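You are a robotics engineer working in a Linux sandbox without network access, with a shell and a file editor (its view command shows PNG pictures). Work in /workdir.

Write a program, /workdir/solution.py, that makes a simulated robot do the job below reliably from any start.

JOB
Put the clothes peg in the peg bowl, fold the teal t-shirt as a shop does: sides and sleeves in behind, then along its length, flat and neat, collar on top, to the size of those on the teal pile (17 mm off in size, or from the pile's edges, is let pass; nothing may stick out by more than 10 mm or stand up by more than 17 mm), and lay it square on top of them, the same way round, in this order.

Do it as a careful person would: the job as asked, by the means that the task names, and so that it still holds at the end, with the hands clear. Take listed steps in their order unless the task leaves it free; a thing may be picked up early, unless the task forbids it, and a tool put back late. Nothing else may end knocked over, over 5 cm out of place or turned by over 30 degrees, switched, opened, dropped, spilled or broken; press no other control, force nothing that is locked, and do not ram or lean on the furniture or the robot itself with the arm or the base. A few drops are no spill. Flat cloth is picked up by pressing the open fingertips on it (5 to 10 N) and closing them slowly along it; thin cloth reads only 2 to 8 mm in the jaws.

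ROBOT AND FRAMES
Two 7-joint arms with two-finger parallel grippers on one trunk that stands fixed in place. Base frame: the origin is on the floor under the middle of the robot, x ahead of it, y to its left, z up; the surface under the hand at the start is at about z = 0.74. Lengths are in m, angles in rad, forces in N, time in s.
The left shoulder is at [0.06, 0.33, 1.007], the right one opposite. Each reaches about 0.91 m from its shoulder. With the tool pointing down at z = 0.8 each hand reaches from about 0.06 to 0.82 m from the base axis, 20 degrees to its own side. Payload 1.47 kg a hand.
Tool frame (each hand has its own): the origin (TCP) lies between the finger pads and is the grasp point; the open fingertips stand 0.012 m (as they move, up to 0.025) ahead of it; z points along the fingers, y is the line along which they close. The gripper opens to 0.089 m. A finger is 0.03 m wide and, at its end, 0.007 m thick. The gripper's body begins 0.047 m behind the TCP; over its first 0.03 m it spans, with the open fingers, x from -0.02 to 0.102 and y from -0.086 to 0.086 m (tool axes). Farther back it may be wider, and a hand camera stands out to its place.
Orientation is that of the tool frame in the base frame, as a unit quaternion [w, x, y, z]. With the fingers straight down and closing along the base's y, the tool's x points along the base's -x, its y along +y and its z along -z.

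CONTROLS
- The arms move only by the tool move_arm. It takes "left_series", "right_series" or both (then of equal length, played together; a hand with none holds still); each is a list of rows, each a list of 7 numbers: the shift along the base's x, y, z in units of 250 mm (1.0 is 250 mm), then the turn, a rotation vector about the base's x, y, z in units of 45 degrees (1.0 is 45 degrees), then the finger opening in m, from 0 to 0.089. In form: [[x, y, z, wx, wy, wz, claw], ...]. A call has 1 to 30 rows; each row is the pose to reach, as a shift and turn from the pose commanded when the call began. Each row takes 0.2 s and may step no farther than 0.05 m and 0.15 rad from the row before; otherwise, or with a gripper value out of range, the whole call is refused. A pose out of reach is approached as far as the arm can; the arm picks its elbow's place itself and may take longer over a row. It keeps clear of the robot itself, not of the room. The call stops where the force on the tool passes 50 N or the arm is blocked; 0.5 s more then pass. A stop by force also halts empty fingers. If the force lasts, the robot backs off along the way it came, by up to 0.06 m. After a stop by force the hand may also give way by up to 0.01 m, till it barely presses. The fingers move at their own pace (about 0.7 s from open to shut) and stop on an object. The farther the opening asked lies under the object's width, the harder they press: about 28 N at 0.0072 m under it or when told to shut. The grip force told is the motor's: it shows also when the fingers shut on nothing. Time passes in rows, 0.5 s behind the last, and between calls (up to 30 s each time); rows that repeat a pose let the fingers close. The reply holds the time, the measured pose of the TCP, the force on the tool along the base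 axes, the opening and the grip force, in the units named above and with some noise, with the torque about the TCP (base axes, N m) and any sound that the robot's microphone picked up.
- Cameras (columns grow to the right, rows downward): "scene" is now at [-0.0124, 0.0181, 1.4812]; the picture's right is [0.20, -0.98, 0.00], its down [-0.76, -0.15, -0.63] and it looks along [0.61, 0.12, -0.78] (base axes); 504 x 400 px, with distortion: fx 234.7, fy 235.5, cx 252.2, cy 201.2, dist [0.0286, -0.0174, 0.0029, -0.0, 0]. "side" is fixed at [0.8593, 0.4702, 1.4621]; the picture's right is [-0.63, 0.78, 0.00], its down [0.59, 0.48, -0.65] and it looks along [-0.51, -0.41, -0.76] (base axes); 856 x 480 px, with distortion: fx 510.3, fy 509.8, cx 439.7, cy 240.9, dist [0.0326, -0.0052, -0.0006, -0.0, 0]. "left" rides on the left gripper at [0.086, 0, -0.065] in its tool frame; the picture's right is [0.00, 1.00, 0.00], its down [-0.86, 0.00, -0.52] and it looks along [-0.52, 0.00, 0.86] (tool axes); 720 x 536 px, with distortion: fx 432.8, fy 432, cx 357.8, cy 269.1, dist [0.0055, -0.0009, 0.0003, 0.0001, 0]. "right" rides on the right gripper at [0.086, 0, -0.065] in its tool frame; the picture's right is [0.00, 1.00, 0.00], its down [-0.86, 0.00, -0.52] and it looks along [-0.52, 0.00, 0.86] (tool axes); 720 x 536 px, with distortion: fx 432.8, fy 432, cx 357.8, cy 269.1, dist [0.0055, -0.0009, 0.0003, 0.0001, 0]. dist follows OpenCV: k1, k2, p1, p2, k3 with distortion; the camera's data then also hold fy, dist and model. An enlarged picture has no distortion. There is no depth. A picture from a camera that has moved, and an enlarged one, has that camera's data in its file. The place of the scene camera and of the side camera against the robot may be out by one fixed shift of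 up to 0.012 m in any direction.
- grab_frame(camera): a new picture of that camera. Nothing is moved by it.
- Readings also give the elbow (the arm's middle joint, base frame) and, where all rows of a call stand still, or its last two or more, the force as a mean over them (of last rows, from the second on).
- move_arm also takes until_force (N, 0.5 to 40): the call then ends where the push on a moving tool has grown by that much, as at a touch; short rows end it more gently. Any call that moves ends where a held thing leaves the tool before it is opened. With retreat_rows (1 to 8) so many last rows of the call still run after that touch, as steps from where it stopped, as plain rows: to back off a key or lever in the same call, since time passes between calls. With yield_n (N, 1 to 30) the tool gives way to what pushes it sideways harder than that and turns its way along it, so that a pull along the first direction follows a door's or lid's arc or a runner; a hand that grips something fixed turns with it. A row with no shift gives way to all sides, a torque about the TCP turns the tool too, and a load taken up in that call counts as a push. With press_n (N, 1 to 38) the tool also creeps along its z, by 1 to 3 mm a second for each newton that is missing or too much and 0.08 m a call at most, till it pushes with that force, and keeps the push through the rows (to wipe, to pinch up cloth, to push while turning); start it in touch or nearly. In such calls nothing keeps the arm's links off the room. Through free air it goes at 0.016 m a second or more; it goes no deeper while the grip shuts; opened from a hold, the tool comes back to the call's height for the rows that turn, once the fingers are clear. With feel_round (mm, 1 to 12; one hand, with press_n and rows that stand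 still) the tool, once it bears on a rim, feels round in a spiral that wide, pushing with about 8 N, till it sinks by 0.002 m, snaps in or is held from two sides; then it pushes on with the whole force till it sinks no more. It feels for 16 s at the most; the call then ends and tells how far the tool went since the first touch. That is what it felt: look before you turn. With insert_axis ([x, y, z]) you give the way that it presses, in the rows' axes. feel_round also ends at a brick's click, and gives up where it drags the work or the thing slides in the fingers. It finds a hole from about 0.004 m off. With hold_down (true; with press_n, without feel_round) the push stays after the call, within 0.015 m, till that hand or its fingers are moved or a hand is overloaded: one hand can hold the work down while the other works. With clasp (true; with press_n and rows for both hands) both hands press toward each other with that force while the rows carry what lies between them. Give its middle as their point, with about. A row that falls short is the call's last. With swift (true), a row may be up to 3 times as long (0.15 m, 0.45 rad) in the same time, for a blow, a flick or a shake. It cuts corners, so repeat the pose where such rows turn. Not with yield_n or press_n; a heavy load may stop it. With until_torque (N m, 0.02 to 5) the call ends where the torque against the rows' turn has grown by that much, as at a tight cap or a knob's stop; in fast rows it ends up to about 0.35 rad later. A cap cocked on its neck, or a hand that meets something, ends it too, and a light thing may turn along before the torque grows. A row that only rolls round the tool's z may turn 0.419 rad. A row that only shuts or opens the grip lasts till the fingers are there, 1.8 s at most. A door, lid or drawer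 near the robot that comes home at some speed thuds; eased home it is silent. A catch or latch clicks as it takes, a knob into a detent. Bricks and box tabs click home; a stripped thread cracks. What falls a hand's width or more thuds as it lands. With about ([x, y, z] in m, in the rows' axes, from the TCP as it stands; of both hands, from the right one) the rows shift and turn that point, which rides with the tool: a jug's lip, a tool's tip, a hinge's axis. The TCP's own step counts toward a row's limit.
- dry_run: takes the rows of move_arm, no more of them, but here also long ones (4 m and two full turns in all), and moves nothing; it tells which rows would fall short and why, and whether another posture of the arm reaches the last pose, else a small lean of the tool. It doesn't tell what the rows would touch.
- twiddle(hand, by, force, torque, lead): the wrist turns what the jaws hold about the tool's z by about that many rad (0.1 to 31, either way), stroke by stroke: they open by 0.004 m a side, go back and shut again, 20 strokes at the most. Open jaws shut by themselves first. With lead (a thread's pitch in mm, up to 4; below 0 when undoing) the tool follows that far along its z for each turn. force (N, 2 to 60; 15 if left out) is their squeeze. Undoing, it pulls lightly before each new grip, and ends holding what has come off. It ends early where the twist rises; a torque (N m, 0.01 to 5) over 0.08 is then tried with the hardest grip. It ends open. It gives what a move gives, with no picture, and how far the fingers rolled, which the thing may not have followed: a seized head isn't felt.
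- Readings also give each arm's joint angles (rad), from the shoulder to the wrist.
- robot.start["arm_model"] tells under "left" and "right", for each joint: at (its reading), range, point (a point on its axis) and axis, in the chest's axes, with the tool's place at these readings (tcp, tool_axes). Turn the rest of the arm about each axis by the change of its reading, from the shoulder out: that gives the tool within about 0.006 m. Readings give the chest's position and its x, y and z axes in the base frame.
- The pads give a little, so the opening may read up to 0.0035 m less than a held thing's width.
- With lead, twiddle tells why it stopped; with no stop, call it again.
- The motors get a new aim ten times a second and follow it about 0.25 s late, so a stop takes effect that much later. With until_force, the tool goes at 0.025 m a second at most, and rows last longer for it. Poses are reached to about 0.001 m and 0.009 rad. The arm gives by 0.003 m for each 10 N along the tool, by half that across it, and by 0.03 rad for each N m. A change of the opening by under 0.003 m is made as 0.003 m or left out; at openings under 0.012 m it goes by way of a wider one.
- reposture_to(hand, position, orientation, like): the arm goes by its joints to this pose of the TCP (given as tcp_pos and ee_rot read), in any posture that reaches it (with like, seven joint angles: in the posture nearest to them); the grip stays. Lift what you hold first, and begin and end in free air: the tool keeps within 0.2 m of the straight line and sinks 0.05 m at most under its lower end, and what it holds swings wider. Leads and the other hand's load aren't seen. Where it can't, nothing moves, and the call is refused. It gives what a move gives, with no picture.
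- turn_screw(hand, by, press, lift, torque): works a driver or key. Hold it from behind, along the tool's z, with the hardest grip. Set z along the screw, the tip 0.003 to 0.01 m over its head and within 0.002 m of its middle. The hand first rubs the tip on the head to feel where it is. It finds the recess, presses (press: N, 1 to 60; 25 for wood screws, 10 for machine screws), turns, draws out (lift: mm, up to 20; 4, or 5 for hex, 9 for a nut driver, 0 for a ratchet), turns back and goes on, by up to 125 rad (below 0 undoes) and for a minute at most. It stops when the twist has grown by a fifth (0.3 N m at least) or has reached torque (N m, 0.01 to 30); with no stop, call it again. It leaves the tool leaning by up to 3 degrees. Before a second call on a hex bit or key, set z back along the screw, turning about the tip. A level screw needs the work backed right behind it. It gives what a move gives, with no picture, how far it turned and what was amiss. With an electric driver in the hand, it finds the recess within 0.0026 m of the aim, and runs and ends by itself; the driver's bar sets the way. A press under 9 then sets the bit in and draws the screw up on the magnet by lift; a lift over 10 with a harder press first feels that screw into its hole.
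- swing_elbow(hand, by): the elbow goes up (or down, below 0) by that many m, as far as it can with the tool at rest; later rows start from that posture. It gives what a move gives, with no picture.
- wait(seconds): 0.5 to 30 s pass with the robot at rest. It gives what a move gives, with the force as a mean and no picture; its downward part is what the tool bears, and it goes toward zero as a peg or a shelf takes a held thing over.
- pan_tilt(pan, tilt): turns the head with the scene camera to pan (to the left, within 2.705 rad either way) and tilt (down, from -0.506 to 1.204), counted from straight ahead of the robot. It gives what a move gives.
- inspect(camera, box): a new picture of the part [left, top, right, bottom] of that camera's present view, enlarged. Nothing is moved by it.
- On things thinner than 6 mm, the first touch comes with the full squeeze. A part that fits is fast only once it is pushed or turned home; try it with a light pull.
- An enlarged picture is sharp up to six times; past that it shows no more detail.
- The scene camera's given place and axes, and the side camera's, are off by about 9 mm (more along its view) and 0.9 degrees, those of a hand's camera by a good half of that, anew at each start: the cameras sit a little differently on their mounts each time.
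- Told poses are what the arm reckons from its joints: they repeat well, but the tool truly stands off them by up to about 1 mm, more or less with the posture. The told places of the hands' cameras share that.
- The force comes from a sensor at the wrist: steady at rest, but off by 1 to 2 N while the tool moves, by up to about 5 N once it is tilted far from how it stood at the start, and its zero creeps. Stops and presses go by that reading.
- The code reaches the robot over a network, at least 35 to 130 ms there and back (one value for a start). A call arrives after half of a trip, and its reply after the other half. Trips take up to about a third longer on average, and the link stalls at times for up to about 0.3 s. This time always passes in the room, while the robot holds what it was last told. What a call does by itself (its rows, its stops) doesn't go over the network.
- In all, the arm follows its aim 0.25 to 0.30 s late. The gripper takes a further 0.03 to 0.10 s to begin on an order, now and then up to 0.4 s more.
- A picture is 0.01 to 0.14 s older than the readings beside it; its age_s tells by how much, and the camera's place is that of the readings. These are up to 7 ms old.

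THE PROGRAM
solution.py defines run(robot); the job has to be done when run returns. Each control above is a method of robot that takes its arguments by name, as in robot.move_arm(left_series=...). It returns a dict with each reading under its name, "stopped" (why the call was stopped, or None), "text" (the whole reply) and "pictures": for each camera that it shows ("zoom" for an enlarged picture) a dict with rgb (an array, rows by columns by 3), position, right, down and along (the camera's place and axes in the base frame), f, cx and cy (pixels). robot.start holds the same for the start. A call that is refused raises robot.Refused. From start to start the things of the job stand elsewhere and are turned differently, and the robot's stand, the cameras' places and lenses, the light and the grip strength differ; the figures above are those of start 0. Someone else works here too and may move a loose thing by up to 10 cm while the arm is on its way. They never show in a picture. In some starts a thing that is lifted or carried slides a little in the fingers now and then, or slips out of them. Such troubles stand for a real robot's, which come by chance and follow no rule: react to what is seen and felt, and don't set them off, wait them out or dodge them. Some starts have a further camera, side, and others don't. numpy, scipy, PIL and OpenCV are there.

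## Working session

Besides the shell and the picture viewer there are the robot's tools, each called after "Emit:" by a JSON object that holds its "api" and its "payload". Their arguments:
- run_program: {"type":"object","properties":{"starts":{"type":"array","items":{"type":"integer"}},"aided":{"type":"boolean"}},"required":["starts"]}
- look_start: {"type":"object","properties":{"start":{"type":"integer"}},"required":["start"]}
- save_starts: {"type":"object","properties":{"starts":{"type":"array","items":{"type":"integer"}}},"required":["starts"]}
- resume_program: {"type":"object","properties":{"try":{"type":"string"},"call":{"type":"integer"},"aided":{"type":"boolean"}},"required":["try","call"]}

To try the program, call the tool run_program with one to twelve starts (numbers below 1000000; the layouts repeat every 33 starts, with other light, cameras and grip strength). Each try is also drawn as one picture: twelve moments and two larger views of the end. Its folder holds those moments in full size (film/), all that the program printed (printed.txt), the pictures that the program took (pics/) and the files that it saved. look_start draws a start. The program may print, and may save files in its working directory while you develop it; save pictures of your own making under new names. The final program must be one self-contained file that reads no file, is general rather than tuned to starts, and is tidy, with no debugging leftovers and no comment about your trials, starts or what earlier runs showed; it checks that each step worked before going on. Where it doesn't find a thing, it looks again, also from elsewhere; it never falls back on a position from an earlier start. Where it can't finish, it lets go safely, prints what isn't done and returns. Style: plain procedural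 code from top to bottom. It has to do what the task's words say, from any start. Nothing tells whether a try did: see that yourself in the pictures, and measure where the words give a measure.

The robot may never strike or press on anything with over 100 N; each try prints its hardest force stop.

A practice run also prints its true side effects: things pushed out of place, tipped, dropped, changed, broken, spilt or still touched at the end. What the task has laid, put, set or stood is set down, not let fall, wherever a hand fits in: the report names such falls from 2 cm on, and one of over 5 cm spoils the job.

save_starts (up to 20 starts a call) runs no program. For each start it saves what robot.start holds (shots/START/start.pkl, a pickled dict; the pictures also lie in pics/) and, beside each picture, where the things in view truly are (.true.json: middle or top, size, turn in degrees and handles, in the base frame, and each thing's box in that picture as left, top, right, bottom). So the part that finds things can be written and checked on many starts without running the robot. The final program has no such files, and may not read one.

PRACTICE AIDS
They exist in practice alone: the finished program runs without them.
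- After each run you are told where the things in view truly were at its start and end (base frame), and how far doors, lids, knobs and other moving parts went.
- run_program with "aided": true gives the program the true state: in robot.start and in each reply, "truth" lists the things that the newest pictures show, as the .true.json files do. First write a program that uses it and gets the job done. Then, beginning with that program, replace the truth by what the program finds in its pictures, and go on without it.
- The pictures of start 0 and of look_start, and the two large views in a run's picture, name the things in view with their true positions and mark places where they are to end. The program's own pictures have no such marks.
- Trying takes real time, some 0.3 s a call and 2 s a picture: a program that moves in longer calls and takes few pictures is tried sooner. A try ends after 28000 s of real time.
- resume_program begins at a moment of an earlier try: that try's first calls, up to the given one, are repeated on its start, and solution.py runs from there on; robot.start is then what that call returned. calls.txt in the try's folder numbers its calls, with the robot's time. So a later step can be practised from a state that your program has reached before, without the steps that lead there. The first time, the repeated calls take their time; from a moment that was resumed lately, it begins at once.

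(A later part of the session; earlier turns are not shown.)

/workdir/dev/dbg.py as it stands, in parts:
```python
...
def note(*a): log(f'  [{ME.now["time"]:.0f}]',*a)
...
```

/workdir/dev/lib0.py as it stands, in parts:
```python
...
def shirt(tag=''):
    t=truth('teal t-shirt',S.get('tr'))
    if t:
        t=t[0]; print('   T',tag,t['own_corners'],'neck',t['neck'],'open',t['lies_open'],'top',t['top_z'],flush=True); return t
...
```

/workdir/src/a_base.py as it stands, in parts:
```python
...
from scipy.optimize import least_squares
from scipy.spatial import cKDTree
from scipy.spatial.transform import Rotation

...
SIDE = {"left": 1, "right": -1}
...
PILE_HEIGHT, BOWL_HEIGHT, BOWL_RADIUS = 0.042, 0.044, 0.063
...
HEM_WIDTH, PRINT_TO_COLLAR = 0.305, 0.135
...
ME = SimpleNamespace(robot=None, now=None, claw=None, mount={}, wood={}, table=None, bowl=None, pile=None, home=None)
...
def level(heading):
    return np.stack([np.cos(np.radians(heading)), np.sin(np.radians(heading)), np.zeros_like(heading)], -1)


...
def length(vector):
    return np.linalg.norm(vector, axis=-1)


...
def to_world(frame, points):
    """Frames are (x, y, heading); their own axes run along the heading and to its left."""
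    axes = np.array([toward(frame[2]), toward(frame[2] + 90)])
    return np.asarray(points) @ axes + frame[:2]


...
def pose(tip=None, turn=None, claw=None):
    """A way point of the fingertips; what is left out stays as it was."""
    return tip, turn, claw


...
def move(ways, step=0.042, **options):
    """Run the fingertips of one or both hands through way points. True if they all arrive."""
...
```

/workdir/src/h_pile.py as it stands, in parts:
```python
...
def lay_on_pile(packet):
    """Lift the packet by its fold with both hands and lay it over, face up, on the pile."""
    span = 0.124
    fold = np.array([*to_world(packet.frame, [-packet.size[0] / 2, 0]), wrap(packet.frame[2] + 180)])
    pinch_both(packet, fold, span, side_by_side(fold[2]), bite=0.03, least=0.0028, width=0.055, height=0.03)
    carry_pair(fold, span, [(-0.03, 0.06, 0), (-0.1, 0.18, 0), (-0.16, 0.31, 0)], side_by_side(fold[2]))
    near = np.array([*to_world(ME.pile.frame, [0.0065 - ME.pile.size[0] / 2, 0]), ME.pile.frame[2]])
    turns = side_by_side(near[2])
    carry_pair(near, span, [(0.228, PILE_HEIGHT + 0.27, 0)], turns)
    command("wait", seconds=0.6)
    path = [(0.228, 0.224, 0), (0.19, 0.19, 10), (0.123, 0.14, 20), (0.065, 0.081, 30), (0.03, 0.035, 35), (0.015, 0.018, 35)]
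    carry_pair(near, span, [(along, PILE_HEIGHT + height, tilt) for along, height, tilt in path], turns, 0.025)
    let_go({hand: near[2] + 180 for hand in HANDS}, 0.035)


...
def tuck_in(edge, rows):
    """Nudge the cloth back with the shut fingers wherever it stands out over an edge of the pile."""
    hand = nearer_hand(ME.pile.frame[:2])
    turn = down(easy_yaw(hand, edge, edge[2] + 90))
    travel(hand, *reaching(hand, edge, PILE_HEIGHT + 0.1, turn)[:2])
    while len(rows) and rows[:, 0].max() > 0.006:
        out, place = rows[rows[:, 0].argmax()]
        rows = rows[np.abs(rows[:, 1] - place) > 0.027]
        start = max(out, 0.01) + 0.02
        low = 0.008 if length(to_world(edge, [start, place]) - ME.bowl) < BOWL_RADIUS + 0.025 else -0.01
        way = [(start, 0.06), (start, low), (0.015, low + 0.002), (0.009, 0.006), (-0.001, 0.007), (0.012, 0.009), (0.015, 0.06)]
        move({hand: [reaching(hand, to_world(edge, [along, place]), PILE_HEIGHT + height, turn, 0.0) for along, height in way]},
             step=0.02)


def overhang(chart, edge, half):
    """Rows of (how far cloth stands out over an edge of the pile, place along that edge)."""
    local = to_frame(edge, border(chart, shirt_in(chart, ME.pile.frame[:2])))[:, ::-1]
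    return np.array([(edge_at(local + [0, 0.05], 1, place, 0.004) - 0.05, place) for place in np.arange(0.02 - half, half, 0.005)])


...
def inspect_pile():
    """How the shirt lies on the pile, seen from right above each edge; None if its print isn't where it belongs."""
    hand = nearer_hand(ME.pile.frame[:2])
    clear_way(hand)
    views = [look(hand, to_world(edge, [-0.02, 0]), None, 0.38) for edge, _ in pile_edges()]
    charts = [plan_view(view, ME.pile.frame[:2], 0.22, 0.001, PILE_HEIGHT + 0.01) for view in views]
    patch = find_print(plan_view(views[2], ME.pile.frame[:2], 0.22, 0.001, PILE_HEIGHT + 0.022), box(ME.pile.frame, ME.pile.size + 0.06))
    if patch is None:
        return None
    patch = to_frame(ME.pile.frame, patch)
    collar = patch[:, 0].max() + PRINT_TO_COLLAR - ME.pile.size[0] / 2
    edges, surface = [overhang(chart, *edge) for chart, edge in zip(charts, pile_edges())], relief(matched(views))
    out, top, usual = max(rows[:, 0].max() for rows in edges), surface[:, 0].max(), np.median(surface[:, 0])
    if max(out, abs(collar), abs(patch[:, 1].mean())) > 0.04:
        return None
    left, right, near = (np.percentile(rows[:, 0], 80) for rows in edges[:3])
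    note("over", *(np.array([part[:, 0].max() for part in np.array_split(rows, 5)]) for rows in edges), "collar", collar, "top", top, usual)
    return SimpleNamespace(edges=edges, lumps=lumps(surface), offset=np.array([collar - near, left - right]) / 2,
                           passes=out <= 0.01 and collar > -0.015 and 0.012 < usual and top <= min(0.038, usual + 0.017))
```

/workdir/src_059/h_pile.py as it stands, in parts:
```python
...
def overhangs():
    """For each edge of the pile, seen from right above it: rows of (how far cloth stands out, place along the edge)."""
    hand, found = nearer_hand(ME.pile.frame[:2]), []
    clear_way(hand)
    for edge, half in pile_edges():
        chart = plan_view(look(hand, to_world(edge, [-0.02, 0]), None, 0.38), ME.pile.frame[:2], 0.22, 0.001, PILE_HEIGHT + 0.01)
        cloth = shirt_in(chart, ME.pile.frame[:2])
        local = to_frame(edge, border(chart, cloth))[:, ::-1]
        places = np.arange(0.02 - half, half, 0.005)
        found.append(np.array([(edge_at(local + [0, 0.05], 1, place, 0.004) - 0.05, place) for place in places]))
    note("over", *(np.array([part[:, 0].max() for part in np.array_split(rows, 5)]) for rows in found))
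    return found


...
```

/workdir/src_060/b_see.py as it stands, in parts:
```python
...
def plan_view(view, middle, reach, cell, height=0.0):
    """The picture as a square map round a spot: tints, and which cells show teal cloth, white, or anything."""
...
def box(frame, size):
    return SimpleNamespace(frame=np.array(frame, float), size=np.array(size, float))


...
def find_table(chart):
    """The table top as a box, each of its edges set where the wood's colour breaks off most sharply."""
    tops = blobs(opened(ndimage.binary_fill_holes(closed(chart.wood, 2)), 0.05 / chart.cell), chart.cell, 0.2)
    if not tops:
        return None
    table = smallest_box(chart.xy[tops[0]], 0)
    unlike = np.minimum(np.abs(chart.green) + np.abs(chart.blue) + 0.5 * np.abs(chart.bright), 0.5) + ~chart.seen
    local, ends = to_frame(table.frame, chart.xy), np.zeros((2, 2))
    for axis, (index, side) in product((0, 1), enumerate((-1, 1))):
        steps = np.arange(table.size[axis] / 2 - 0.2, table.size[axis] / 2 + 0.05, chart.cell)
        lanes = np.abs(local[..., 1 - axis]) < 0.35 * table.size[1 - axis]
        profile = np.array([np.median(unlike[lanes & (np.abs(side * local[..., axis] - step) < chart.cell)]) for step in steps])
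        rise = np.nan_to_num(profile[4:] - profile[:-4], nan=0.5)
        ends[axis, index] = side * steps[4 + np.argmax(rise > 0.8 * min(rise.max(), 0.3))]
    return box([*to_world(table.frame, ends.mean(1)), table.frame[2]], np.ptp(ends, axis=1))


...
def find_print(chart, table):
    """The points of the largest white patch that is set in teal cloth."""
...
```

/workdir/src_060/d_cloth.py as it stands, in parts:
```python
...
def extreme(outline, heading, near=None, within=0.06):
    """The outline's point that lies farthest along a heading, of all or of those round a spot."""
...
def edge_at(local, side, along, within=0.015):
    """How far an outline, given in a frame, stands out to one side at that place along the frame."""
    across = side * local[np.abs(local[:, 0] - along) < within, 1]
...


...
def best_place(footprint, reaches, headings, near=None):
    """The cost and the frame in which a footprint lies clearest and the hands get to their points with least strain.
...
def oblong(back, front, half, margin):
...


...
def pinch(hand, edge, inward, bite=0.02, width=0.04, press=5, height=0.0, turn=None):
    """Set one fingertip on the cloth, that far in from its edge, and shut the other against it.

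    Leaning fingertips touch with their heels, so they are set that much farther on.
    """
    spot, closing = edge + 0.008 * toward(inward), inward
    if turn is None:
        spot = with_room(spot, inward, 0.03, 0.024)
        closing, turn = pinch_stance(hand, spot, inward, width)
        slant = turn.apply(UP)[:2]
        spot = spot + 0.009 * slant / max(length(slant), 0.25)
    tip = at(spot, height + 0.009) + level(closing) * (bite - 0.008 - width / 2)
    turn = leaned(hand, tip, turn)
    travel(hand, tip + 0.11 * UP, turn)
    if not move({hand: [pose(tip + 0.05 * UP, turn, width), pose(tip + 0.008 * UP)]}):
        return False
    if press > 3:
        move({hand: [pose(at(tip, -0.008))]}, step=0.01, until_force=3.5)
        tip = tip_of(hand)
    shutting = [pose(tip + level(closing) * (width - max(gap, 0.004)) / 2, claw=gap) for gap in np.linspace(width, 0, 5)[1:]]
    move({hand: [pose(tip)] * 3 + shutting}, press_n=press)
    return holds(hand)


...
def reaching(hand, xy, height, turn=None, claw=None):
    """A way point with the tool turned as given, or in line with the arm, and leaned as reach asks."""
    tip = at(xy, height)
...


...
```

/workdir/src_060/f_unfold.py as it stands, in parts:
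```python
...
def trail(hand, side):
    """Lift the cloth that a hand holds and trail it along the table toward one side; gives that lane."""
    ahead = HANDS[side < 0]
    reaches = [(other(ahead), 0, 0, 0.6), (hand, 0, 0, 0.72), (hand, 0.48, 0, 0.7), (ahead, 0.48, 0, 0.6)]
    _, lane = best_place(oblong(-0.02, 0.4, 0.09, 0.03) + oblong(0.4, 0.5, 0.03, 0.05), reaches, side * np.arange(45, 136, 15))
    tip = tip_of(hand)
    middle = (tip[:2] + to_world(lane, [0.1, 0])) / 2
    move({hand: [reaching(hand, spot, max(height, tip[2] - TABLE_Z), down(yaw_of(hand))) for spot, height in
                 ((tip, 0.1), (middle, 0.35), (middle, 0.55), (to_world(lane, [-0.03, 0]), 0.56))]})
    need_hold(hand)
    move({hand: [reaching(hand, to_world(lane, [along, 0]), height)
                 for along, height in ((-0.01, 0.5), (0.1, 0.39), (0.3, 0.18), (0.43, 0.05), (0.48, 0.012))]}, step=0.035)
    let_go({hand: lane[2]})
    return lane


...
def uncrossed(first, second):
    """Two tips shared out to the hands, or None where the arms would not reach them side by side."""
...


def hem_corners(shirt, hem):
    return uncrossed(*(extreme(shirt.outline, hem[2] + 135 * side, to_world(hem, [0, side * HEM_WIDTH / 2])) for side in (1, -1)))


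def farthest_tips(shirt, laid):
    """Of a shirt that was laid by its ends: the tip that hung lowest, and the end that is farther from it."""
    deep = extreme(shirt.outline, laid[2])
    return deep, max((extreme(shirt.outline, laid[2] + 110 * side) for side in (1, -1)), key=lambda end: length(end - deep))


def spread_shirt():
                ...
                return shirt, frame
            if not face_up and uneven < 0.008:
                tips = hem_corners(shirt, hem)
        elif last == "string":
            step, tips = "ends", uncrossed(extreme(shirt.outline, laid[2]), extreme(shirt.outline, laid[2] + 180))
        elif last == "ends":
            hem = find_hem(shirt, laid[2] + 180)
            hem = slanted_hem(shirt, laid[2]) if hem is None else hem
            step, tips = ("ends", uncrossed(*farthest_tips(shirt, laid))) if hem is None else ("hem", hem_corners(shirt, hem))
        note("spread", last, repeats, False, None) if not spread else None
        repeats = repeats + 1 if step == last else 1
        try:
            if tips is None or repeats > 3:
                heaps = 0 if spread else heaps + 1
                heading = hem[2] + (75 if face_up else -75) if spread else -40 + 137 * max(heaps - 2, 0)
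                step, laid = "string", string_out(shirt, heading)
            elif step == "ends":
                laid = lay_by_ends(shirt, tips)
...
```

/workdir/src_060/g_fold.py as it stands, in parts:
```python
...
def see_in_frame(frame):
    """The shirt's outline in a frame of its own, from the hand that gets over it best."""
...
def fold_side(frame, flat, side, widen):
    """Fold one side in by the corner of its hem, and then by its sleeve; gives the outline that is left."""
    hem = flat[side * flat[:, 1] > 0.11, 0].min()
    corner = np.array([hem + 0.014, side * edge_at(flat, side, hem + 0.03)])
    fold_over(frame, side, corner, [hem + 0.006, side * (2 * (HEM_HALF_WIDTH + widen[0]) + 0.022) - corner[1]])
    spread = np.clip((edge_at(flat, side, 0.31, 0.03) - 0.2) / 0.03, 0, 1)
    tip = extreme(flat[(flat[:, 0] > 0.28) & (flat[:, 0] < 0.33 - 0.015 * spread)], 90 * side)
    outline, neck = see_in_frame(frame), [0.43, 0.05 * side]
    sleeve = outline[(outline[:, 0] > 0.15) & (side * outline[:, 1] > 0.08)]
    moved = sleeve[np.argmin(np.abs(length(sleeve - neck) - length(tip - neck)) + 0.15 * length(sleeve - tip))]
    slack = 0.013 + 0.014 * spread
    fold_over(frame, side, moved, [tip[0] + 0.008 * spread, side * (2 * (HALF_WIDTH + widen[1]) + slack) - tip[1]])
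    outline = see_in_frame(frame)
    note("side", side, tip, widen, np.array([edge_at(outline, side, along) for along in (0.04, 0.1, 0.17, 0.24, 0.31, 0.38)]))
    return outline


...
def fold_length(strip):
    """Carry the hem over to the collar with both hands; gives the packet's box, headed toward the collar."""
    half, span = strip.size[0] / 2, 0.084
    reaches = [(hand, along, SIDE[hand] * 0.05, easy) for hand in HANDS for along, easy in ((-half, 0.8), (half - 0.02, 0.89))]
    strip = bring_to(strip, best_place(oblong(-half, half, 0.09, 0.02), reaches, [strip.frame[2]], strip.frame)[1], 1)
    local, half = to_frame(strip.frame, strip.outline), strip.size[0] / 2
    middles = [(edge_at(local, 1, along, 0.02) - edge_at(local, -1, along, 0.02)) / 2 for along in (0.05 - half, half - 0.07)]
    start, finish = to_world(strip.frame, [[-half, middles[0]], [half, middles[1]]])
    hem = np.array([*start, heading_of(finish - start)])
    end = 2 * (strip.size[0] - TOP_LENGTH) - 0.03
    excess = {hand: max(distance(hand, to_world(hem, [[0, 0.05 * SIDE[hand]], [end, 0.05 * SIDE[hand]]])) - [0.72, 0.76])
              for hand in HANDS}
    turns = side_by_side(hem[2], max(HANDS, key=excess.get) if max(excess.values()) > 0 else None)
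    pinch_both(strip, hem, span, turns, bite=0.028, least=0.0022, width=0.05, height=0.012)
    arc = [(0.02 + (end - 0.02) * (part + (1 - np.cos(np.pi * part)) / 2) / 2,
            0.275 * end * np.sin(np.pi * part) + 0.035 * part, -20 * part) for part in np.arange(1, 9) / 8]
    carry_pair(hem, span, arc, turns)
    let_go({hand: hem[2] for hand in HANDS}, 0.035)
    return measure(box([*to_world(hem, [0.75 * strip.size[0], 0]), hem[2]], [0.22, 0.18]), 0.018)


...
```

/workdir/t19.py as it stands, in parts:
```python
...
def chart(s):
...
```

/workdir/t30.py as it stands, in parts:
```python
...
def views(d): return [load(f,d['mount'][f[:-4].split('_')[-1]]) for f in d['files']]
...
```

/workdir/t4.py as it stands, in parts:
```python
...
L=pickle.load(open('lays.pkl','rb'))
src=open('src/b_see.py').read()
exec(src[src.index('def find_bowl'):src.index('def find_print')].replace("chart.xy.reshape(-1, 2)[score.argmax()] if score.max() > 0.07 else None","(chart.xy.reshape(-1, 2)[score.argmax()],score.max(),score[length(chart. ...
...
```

```bash
cd /workdir; python3 - <<'EOF'
def sub(f,a,b):
    s=open('src/'+f).read(); assert s.count(a)==1,(f,a,s.count(a)); open('src/'+f,'w').write(s.replace(a,b))
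sub('a_base.py','from scipy.spatial import cKDTree\n','')
sub('b_see.py','''        profile = np.array([np.median(unlike[lanes & (np.abs(side * local[..., axis] - step) < chart.cell)]) for step in steps])
''','''        profile = np.array([np.median(unlike[lanes & (np.abs(side * local[..., axis] - step) < chart.cell)])
                            for step in steps])
''')
sub('d_cloth.py','''    shutting = [pose(tip + level(closing) * (width - max(gap, 0.004)) / 2, claw=gap) for gap in np.linspace(width, 0, 5)[1:]]
''','''    gaps = np.linspace(width, 0, 5)[1:]
    shutting = [pose(tip + level(closing) * (width - max(gap, 0.004)) / 2, claw=gap) for gap in gaps]
''')
sub('f_unfold.py','''    _, lane = best_place(oblong(-0.02, 0.4, 0.09, 0.03) + oblong(0.4, 0.5, 0.03, 0.05), reaches, side * np.arange(45, 136, 15))
''','''    footprint = oblong(-0.02, 0.4, 0.09, 0.03) + oblong(0.4, 0.5, 0.03, 0.05)
    _, lane = best_place(footprint, reaches, side * np.arange(45, 136, 15))
''')
sub('f_unfold.py','''    return uncrossed(*(extreme(shirt.outline, hem[2] + 135 * side, to_world(hem, [0, side * HEM_WIDTH / 2])) for side in (1, -1)))
''','''    return uncrossed(*(extreme(shirt.outline, hem[2] + 135 * side, to_world(hem, [0, side * HEM_WIDTH / 2]))
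                       for side in (1, -1)))
''')
sub('f_unfold.py','''    return deep, max((extreme(shirt.outline, laid[2] + 110 * side) for side in (1, -1)), key=lambda end: length(end - deep))
''','''    ends = [extreme(shirt.outline, laid[2] + 110 * side) for side in (1, -1)]
    return deep, max(ends, key=lambda end: length(end - deep))
''')
sub('f_unfold.py','''            step, tips = ("ends", uncrossed(*farthest_tips(shirt, laid))) if hem is None else ("hem", hem_corners(shirt, hem))
''','''            step = "ends" if hem is None else "hem"
            tips = uncrossed(*farthest_tips(shirt, laid)) if hem is None else hem_corners(shirt, hem)
''')
sub('g_fold.py','''    reaches = [(hand, along, SIDE[hand] * 0.05, easy) for hand in HANDS for along, easy in ((-half, 0.8), (half - 0.02, 0.89))]
''','''    reaches = [(hand, along, SIDE[hand] * 0.05, easy)
               for hand in HANDS for along, easy in ((-half, 0.8), (half - 0.02, 0.89))]
''')
sub('g_fold.py','''    middles = [(edge_at(local, 1, along, 0.02) - edge_at(local, -1, along, 0.02)) / 2 for along in (0.05 - half, half - 0.07)]
''','''    middles = [(edge_at(local, 1, along, 0.02) - edge_at(local, -1, along, 0.02)) / 2
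               for along in (0.05 - half, half - 0.07)]
''')
sub('g_fold.py','''    outline = see_in_frame(frame)
    note("side", side, tip, widen, np.array([edge_at(outline, side, along) for along in (0.04, 0.1, 0.17, 0.24, 0.31, 0.38)]))
    return outline
''','''    return see_in_frame(frame)
''')
sub('h_pile.py','''    path = [(0.228, 0.224, 0), (0.19, 0.19, 10), (0.123, 0.14, 20), (0.065, 0.081, 30), (0.03, 0.035, 35), (0.015, 0.018, 35)]
''','''    path = [(0.228, 0.224, 0), (0.19, 0.19, 10), (0.123, 0.14, 20), (0.065, 0.081, 30), (0.03, 0.035, 35),
            (0.015, 0.018, 35)]
''')
sub('h_pile.py','''        way = [(start, 0.06), (start, low), (0.015, low + 0.002), (0.009, 0.006), (-0.001, 0.007), (0.012, 0.009), (0.015, 0.06)]
        move({hand: [reaching(hand, to_world(edge, [along, place]), PILE_HEIGHT + height, turn, 0.0) for along, height in way]},
             step=0.02)
''','''        way = [(start, 0.06), (start, low), (0.015, low + 0.002), (0.009, 0.006), (-0.001, 0.007), (0.012, 0.009),
               (0.015, 0.06)]
        move({hand: [reaching(hand, to_world(edge, [along, place]), PILE_HEIGHT + height, turn, 0.0)
                     for along, height in way]}, step=0.02)
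''')
sub('h_pile.py','''    return np.array([(edge_at(local + [0, 0.05], 1, place, 0.004) - 0.05, place) for place in np.arange(0.02 - half, half, 0.005)])
''','''    places = np.arange(0.02 - half, half, 0.005)
    return np.array([(edge_at(local + [0, 0.05], 1, place, 0.004) - 0.05, place) for place in places])
''')
sub('h_pile.py','''    patch = find_print(plan_view(views[2], ME.pile.frame[:2], 0.22, 0.001, PILE_HEIGHT + 0.022), box(ME.pile.frame, ME.pile.size + 0.06))
''','''    surround = box(ME.pile.frame, ME.pile.size + 0.06)
    patch = find_print(plan_view(views[2], ME.pile.frame[:2], 0.22, 0.001, PILE_HEIGHT + 0.022), surround)
''')
EOF
dev/final.sh; grep -n "note\|#" solution.py | cut -c1-140; cat sm.py | head -30; cat fin.py
```

```text
undefined set()
lines 1673 long []
17:WRIST_AT = 0.247                            # wrist behind the TCP
18:WRIST_NEAR = (0.20, 0.26)                   # its least distance from the other and from its own shoulder
19:WRIST_FAR = 0.628                           # its greatest distance from its own shoulder
21:CAMERA_AT = np.array([0.086, 0.0, -0.065])  # hand camera in the tool frame
23:TIP = 0.024                                 # fingertips ahead of the TCP, jaws near shut
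30:# The left half of the spread shirt as (along from the hem, across), with its sleeve and without.
33:NECK_SHAPE = (0, 0.03, 0.05, 0.062, 0.09), (-0.009, -0.007, 0, -0.012, -0.026)  # its top edge, from the middle out
35:HALF_WIDTH, HEM_HALF_WIDTH, TOP_LENGTH = 0.085, 0.080, 0.205  # of the folds on the table; they ease out on the pile
36:LAST_ATTEMPT_AT, GIVE_UP_AT = 2400, 4000    # by the robot's clock
45:# ---------------------------------------------------------------- geometry
97:# ---------------------------------------------------------------- arms
250:# ---------------------------------------------------------------- pictures
310:# ---------------------------------------------------------------- seeing
465:# ---------------------------------------------------------------- camera mounts
535:# ---------------------------------------------------------------- seeing the shirt
679:# ---------------------------------------------------------------- choosing places
720:# ---------------------------------------------------------------- handling cloth
837:# ---------------------------------------------------------------- survey
937:# ---------------------------------------------------------------- the peg
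946:    """Look at the bowl from above, note its place, and tell whether the peg lies in it."""
1033:# ---------------------------------------------------------------- spreading the shirt
1221:# ---------------------------------------------------------------- folding
1375:# ---------------------------------------------------------------- shifting the pile
1478:# ---------------------------------------------------------------- onto the pile
1608:# ---------------------------------------------------------------- the job
"""sm.py run [starts]: one compact line per start"""
import sys,glob,re
for d in sorted(glob.glob(f'runs/{sys.argv[1]}_start*'),key=lambda d:int(d.split('start')[1])):
    s=d.split('start')[1]
    if len(sys.argv)>2 and s not in sys.argv[2].split(','): continue
    o=[]; last=''; onp=False
    for l in open(d+'/log.txt'):
        m=re.search(r'\] spread (\w+) (\d+) (\w+) (.*)',l)
        if m:
            t={'None':'-','string':'s','ends':'e','hem':'H'}.get(m[1],m[1])
            if m[4]!='None': u,w=eval(m[4])[:2]; t+=f"({'UP ' if m[3]=='True' else ''}{u*1000:.0f},{w*1000:.0f})"
            o.append(t)
        elif l.startswith('SLIPPED'): o.append('!'+l.split()[2].replace('lay_by_','')[:8])
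        elif '] box' in l: v=re.findall(r'[-\d.]+',l.split('box')[1]); last=f'{float(v[3])*1000:.0f}x{float(v[4])*1000:.0f}/{float(v[5])*100:.0f}'
        elif l.startswith('neat'): o.append(' ['+last+(']' if 'True' in l else ' NO]'))
        elif l.startswith('spread_shirt'): o.append(' FLAT@'+re.search(r'real=(\d+)',l)[1])
        elif l.startswith('RESULT'): o.append(' ='+l.split()[2]+'@'+l.split()[4]+' ')
        elif l.startswith('print_on_pile') and 'False' in l: o.append(' noprint')
        elif l.startswith('PILE pushed'): o.append('P')
        elif l.startswith(('CRASH','Not done')): o.append(' '+l.strip()[-60:])
        elif l.startswith('SLANTED'): o.append('/')
        elif l.startswith(('slide','pat ','tuck_in')) and onp: o.append({'s':'S','p':'p','t':'t'}[l[0]])
        elif l.startswith('lay_on_pile'): onp=True
        elif l.startswith('take_off'): onp=False
        elif '!!' in l: o.append('?')
    print(s,''.join(o))
"""fin.py run px cols [tags] [starts]: top view at the end in the pile's frame"""
from off import *
ims=[]; px=int(sys.argv[2]); tags=sys.argv[4] if len(sys.argv)>4 else 'a'
for d in sorted(glob.glob(f'runs/{sys.argv[1]}_start*'),key=lambda d:int(d.split('start')[1])):
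  s=d.split('start')[1]
  if len(sys.argv)>5 and s not in sys.argv[5].split(','): continue
  for tag in tags:
    if not os.path.exists(d+f'/end{tag}.pkl'): continue
    E=pickle.load(open(d+f'/end{tag}.pkl','rb')); P=E['pile']; v=E['views'][-1]
    g=np.linspace(0.16,-0.16,px); U,V=np.meshgrid(g,g,indexing='ij')
    uv=project(v,np.dstack([to_world(P.frame,np.stack([U,V],-1)),np.full(U.shape,0.753+E.get('lift',0.042))])).astype(np.float32)
    im=cv2.remap(v.rgb[...,::-1].copy(),uv,None,cv2.INTER_CUBIC); im=np.uint8(255*(im/255.)**(1/1.3))
    f=lambda u,w:(int(round((0.16-w)/0.32*px)),int(round((0.16-u)/0.32*px)))
    for m,c in((0,(0,255,255)),(0.015,(0,0,255))):
        a,b=0.112+m,0.092+m
        for su in(1,-1):
            for sv in(1,-1): cv2.polylines(im,[np.array([f(su*(a-0.02),sv*b),f(su*a,sv*b),f(su*a,sv*(b-0.02))])],False,c,1)
    cv2.putText(im,s+tag,(3,18),0,0.6,(0,255,255),2); ims.append(im)
c=int(sys.argv[3]); ims+=[ims[0]*0]*(-len(ims)%c)
cv2.imwrite('v/a.png',np.vstack([np.hstack(ims[i:i+c]) for i in range(0,len(ims),c)]))
```

```bash
cd /workdir; cp solution.py final_061.py.txt
```

```text
(no output)
```

Emit:
{"api": "run_program", "payload": {"starts": [198,199,200,203,204,206,210,213,223,225,226,228]}}

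```text
start 198: the program ran to its end; ended at 917 s after 449 calls; force stops 0; side effects: none; picture: runs/061_start198/film.png
truly, at the start (base frame, m): clothes peg middle [0.443, 0.144, 0.746], turned 89.0 degrees; peg bowl middle [0.478, -0.068, 0.763], turned 86.0 degrees; teal t-shirt middle [0.709, 0.25, 0.766], its own corners (two of the hem, then the upper outer ends) [[0.725, 0.241, 0.741], [0.7, 0.303, 0.741], [0.684, 0.342, 0.745], [0.763, 0.168, 0.741]], the middle of its top edge [0.726, 0.364, 0.741], 24% lying open; folded teal t-shirt middle [0.713, -0.103, 0.771], turned -70.0 degrees; folded teal t-shirt middle [0.721, -0.094, 0.75], turned -72.0 degrees
truly, at the end (base frame, m): clothes peg middle [0.473, -0.065, 0.752], turned 136.0 degrees; peg bowl middle [0.478, -0.068, 0.763], turned 86.0 degrees; teal t-shirt middle [0.697, -0.101, 0.795], its own corners (two of the hem, then the upper outer ends) [[0.767, -0.013, 0.783], [0.804, -0.152, 0.8], [0.694, -0.107, 0.792], [0.7, -0.06, 0.789]], the middle of its top edge [0.805, -0.065, 0.783], 27% lying open

start 199: the program ran to its end; ended at 852 s after 453 calls; force stops 0; side effects: none; picture: runs/061_start199/film.png
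truly, at the start (base frame, m): clothes peg middle [0.424, -0.166, 0.746], turned -18.0 degrees; peg bowl middle [0.454, -0.592, 0.763], turned -89.0 degrees; teal t-shirt middle [0.648, -0.133, 0.766], its own corners (two of the hem, then the upper outer ends) [[0.666, -0.137, 0.741], [0.626, -0.084, 0.741], [0.6, -0.051, 0.745], [0.722, -0.198, 0.741]], the middle of its top edge [0.634, -0.019, 0.741], 24% lying open; folded teal t-shirt middle [0.704, -0.539, 0.771], turned -103.0 degrees; folded teal t-shirt middle [0.714, -0.539, 0.75], turned -106.0 degrees
truly, at the end (base frame, m): clothes peg middle [0.452, -0.592, 0.752], turned -34.0 degrees; peg bowl middle [0.454, -0.592, 0.763], turned -89.0 degrees; teal t-shirt middle [0.684, -0.537, 0.795], its own corners (two of the hem, then the upper outer ends) [[0.814, -0.54, 0.784], [0.733, -0.613, 0.783], [0.709, -0.526, 0.791], [0.699, -0.541, 0.792]], the middle of its top edge [0.802, -0.552, 0.789], 25% lying open

start 200: the program ran to its end; ended at 888 s after 491 calls; force stops 0; side effects: none; picture: runs/061_start200/film.png
truly, at the start (base frame, m): clothes peg middle [0.372, 0.355, 0.746], turned 178.0 degrees; peg bowl middle [0.356, 0.196, 0.763], turned -95.0 degrees; teal t-shirt middle [0.51, 0.526, 0.766], its own corners (two of the hem, then the upper outer ends) [[0.528, 0.522, 0.741], [0.486, 0.574, 0.741], [0.459, 0.606, 0.745], [0.586, 0.464, 0.741]], the middle of its top edge [0.492, 0.64, 0.741], 24% lying open; folded teal t-shirt middle [0.568, 0.284, 0.771], turned -78.0 degrees; folded teal t-shirt middle [0.579, 0.296, 0.75], turned -81.0 degrees
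truly, at the end (base frame, m): clothes peg middle [0.347, 0.198, 0.752], turned 155.0 degrees; peg bowl middle [0.355, 0.196, 0.763], turned -95.0 degrees; teal t-shirt middle [0.558, 0.274, 0.793], its own corners (two of the hem, then the upper outer ends) [[0.6, 0.408, 0.759], [0.676, 0.253, 0.786], [0.591, 0.308, 0.793], [0.598, 0.272, 0.791]], the middle of its top edge [0.68, 0.291, 0.783], 29% lying open; wrapped clay block middle [0.345, -0.71, 0.759], turned -86.0 degrees; tool pack middle [0.41, -0.575, 0.752], turned -2.0 degrees

start 203: the program ran to its end; ended at 2772 s after 1455 calls; force stops 0; side effects: none; picture: runs/061_start203/film.png
truly, at the start (base frame, m): clothes peg middle [0.521, 0.153, 0.746], turned 12.0 degrees; peg bowl middle [0.429, -0.04, 0.763], turned -130.0 degrees; teal t-shirt middle [0.593, 0.381, 0.766], its own corners (two of the hem, then the upper outer ends) [[0.608, 0.37, 0.741], [0.59, 0.434, 0.741], [0.578, 0.475, 0.745], [0.639, 0.293, 0.741]], the middle of its top edge [0.621, 0.492, 0.741], 24% lying open; folded teal t-shirt middle [0.738, -0.067, 0.771], turned -96.0 degrees; folded teal t-shirt middle [0.748, -0.069, 0.75], turned -99.0 degrees
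truly, at the end (base frame, m): clothes peg middle [0.425, -0.035, 0.752], turned -45.0 degrees; peg bowl middle [0.429, -0.04, 0.763], turned -130.0 degrees; teal t-shirt middle [0.722, -0.066, 0.795], its own corners (two of the hem, then the upper outer ends) [[0.819, -0.064, 0.787], [0.825, -0.123, 0.783], [0.748, -0.088, 0.799], [0.734, -0.063, 0.786]], the middle of its top edge [0.828, -0.09, 0.784], 25% lying open

start 204: the program ran to its end; ended at 700 s after 389 calls; force stops 0; side effects: none; picture: runs/061_start204/film.png
truly, at the start (base frame, m): clothes peg middle [0.509, -0.151, 0.746], turned -84.0 degrees; peg bowl middle [0.49, -0.287, 0.763], turned 14.0 degrees; teal t-shirt middle [0.699, 0.12, 0.766], its own corners (two of the hem, then the upper outer ends) [[0.717, 0.112, 0.741], [0.685, 0.171, 0.741], [0.665, 0.208, 0.745], [0.762, 0.044, 0.741]], the middle of its top edge [0.704, 0.235, 0.741], 24% lying open; folded teal t-shirt middle [0.724, -0.237, 0.771], turned -84.0 degrees
truly, at the end (base frame, m): clothes peg middle [0.484, -0.287, 0.752], turned -174.0 degrees; peg bowl middle [0.49, -0.287, 0.763], turned 14.0 degrees; teal t-shirt middle [0.704, -0.236, 0.794], its own corners (two of the hem, then the upper outer ends) [[0.799, -0.191, 0.786], [0.796, -0.248, 0.785], [0.733, -0.222, 0.8], [0.724, -0.264, 0.795]], the middle of its top edge [0.827, -0.235, 0.784], 28% lying open

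start 206: the program ran to its end; ended at 2231 s after 1208 calls; force stops 0; side effects: none; picture: runs/061_start206/film.png
truly, at the start (base frame, m): clothes peg middle [0.472, 0.344, 0.746], turned 70.0 degrees; peg bowl middle [0.43, -0.084, 0.763], turned -25.0 degrees; teal t-shirt middle [0.674, 0.332, 0.766], its own corners (two of the hem, then the upper outer ends) [[0.692, 0.327, 0.741], [0.655, 0.382, 0.741], [0.631, 0.417, 0.745], [0.744, 0.263, 0.741]], the middle of its top edge [0.667, 0.447, 0.741], 24% lying open; folded teal t-shirt middle [0.775, 0.072, 0.771], turned -116.0 degrees; folded teal t-shirt middle [0.784, 0.076, 0.75], turned -119.0 degrees
truly, at the end (base frame, m): clothes peg middle [0.429, -0.083, 0.752], turned -49.0 degrees; peg bowl middle [0.43, -0.084, 0.763], turned -25.0 degrees; teal t-shirt middle [0.763, 0.082, 0.795], its own corners (two of the hem, then the upper outer ends) [[0.884, 0.07, 0.783], [0.826, 0.023, 0.786], [0.787, 0.075, 0.795], [0.824, 0.101, 0.805]], the middle of its top edge [0.868, 0.028, 0.783], 25% lying open

start 210: the program ran to its end; ended at 1015 s after 540 calls; force stops 0; side effects: none; picture: runs/061_start210/film.png
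truly, at the start (base frame, m): clothes peg middle [0.554, 0.238, 0.746], turned 94.0 degrees; peg bowl middle [0.49, -0.061, 0.763], turned -7.0 degrees; teal t-shirt middle [0.691, 0.379, 0.766], its own corners (two of the hem, then the upper outer ends) [[0.707, 0.368, 0.741], [0.687, 0.432, 0.741], [0.674, 0.472, 0.745], [0.74, 0.292, 0.741]], the middle of its top edge [0.717, 0.491, 0.741], 24% lying open
truly, at the end (base frame, m): clothes peg middle [0.488, -0.062, 0.752], turned 138.0 degrees; peg bowl middle [0.49, -0.061, 0.763], turned -7.0 degrees; teal t-shirt middle [0.749, 0.122, 0.793], its own corners (two of the hem, then the upper outer ends) [[0.875, 0.173, 0.79], [0.861, 0.074, 0.788], [0.775, 0.155, 0.793], [0.789, 0.09, 0.795]], the middle of its top edge [0.854, 0.13, 0.789], 28% lying open

start 213: the program ran to its end; ended at 941 s after 537 calls; force stops 0; side effects: none; picture: runs/061_start213/film.png
truly, at the start (base frame, m): clothes peg middle [0.453, -0.193, 0.746], turned 74.0 degrees; peg bowl middle [0.423, -0.37, 0.763], turned 65.0 degrees; teal t-shirt middle [0.605, 0.034, 0.766], its own corners (two of the hem, then the upper outer ends) [[0.619, 0.022, 0.741], [0.608, 0.088, 0.741], [0.601, 0.129, 0.745], [0.639, -0.058, 0.741]], the middle of its top edge [0.647, 0.141, 0.741], 24% lying open; folded teal t-shirt middle [0.757, -0.325, 0.771], turned -72.0 degrees; folded teal t-shirt middle [0.766, -0.315, 0.75], turned -74.0 degrees
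truly, at the end (base frame, m): clothes peg middle [0.423, -0.372, 0.752], turned -6.0 degrees; peg bowl middle [0.423, -0.37, 0.763], turned 65.0 degrees; teal t-shirt middle [0.748, -0.327, 0.794], its own corners (two of the hem, then the upper outer ends) [[0.859, -0.263, 0.788], [0.84, -0.292, 0.786], [0.73, -0.323, 0.799], [0.779, -0.356, 0.791]], the middle of its top edge [0.855, -0.289, 0.79], 26% lying open

start 223: the program ran to its end; ended at 1507 s after 845 calls; force stops 2, the hardest at 52 N; side effects: none; picture: runs/061_start223/film.png
truly, at the start (base frame, m): clothes peg middle [0.476, -0.195, 0.746], turned -96.0 degrees; peg bowl middle [0.387, -0.428, 0.763], turned 103.0 degrees; teal t-shirt middle [0.549, 0.022, 0.766], its own corners (two of the hem, then the upper outer ends) [[0.564, 0.011, 0.741], [0.546, 0.075, 0.741], [0.534, 0.116, 0.745], [0.594, -0.066, 0.741]], the middle of its top edge [0.577, 0.133, 0.741], 24% lying open; folded teal t-shirt middle [0.695, -0.362, 0.771], turned -117.0 degrees; folded teal t-shirt middle [0.703, -0.358, 0.75], turned -119.0 degrees
truly, at the end (base frame, m): clothes peg middle [0.381, -0.427, 0.752], turned 163.0 degrees; peg bowl middle [0.387, -0.428, 0.763], turned 103.0 degrees; teal t-shirt middle [0.674, -0.357, 0.794], its own corners (two of the hem, then the upper outer ends) [[0.795, -0.353, 0.783], [0.738, -0.426, 0.783], [0.702, -0.373, 0.79], [0.688, -0.346, 0.802]], the middle of its top edge [0.779, -0.416, 0.783], 27% lying open

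start 225: the program ran to its end; ended at 596 s after 334 calls; force stops 0; side effects: none; picture: runs/061_start225/film.png
truly, at the start (base frame, m): clothes peg middle [0.488, 0.003, 0.746], turned 152.0 degrees; peg bowl middle [0.435, -0.151, 0.763], turned 24.0 degrees; teal t-shirt middle [0.663, 0.202, 0.766], its own corners (two of the hem, then the upper outer ends) [[0.68, 0.196, 0.741], [0.645, 0.253, 0.741], [0.622, 0.288, 0.745], [0.73, 0.131, 0.741]], the middle of its top edge [0.659, 0.317, 0.741], 24% lying open; folded teal t-shirt middle [0.672, -0.206, 0.771], turned -105.0 degrees; folded teal t-shirt middle [0.682, -0.206, 0.75], turned -108.0 degrees
truly, at the end (base frame, m): clothes peg middle [0.43, -0.153, 0.752], turned -154.0 degrees; peg bowl middle [0.435, -0.151, 0.763], turned 24.0 degrees; teal t-shirt middle [0.66, -0.201, 0.794], its own corners (two of the hem, then the upper outer ends) [[0.766, -0.205, 0.785], [0.74, -0.258, 0.783], [0.704, -0.171, 0.797], [0.695, -0.205, 0.802]], the middle of its top edge [0.772, -0.212, 0.789], 26% lying open

start 226: the program ran to its end; ended at 879 s after 516 calls; force stops 0; side effects: none; picture: runs/061_start226/film.png
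truly, at the start (base frame, m): clothes peg middle [0.386, 0.109, 0.746], turned -20.0 degrees; peg bowl middle [0.382, -0.151, 0.763], turned 151.0 degrees; teal t-shirt middle [0.626, 0.157, 0.766], its own corners (two of the hem, then the upper outer ends) [[0.642, 0.147, 0.741], [0.62, 0.21, 0.741], [0.605, 0.25, 0.745], [0.676, 0.072, 0.741]], the middle of its top edge [0.648, 0.27, 0.741], 24% lying open; folded teal t-shirt middle [0.653, -0.139, 0.771], turned -111.0 degrees; folded teal t-shirt middle [0.662, -0.135, 0.75], turned -113.0 degrees
truly, at the end (base frame, m): clothes peg middle [0.383, -0.152, 0.752], turned -56.0 degrees; peg bowl middle [0.382, -0.151, 0.763], turned 151.0 degrees; teal t-shirt middle [0.635, -0.138, 0.796], its own corners (two of the hem, then the upper outer ends) [[0.738, -0.15, 0.783], [0.692, -0.211, 0.783], [0.67, -0.114, 0.808], [0.636, -0.174, 0.799]], the middle of its top edge [0.745, -0.178, 0.783], 26% lying open

start 228: the program ran to its end; ended at 798 s after 454 calls; force stops 0; side effects: none; picture: runs/061_start228/film.png
truly, at the start (base frame, m): clothes peg middle [0.483, 0.026, 0.746], turned 135.0 degrees; peg bowl middle [0.453, -0.255, 0.763], turned 93.0 degrees; teal t-shirt middle [0.577, 0.173, 0.766], its own corners (two of the hem, then the upper outer ends) [[0.59, 0.159, 0.741], [0.583, 0.226, 0.741], [0.578, 0.268, 0.745], [0.607, 0.079, 0.741]], the middle of its top edge [0.624, 0.278, 0.741], 24% lying open; folded teal t-shirt middle [0.727, -0.11, 0.771], turned -101.0 degrees; folded teal t-shirt middle [0.736, -0.112, 0.75], turned -104.0 degrees
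truly, at the end (base frame, m): clothes peg middle [0.454, -0.256, 0.752], turned -170.0 degrees; peg bowl middle [0.453, -0.255, 0.763], turned 93.0 degrees; teal t-shirt middle [0.715, -0.109, 0.794], its own corners (two of the hem, then the upper outer ends) [[0.809, -0.095, 0.788], [0.81, -0.208, 0.783], [0.762, -0.13, 0.795], [0.721, -0.101, 0.787]], the middle of its top edge [0.823, -0.142, 0.784], 27% lying open
```

```bash
cd /workdir; for d in runs/061_start*; do echo -n "$d: "; cat $d/printed.txt | head -3 | tr '\n' ' '; echo; done; ls runs/061_start200/pics | tail -12; ls runs/061_start200/film; cat runs/061_start200/pics/$(ls runs/061_start200/pics | grep json | tail -1)
```

```text
runs/061_start198: 
runs/061_start199: 
runs/061_start200: 
runs/061_start203: 
runs/061_start204: 
runs/061_start206: 
runs/061_start210: 
runs/061_start213: 
runs/061_start223: 
runs/061_start225: 
runs/061_start226: 
runs/061_start228: 
517_left.json
517_left.png
519_left.json
519_left.png
527_left.json
527_left.png
529_left.json
529_left.png
537_left.json
537_left.png
539_left.json
539_left.png
00_0s.png
01_31s.png
02_64s.png
03_102s.png
04_164s.png
05_229s.png
06_283s.png
07_380s.png
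08_524s.png
09_647s.png
10_759s.png
11_888s.png
{"position": [0.5711, 0.2702, 1.1589], "right": [-0.116, -0.9932, 0.0032], "down": [-0.9932, 0.116, 0.0009], "along": [-0.0012, -0.003, -1.0], "f": 432.8, "cx": 357.8, "cy": 269.1, "fy": 432.0, "dist": [0.0055, -0.0009, 0.0003, 0.0001, 0], "model": "radial", "age_s": 0.036}
```

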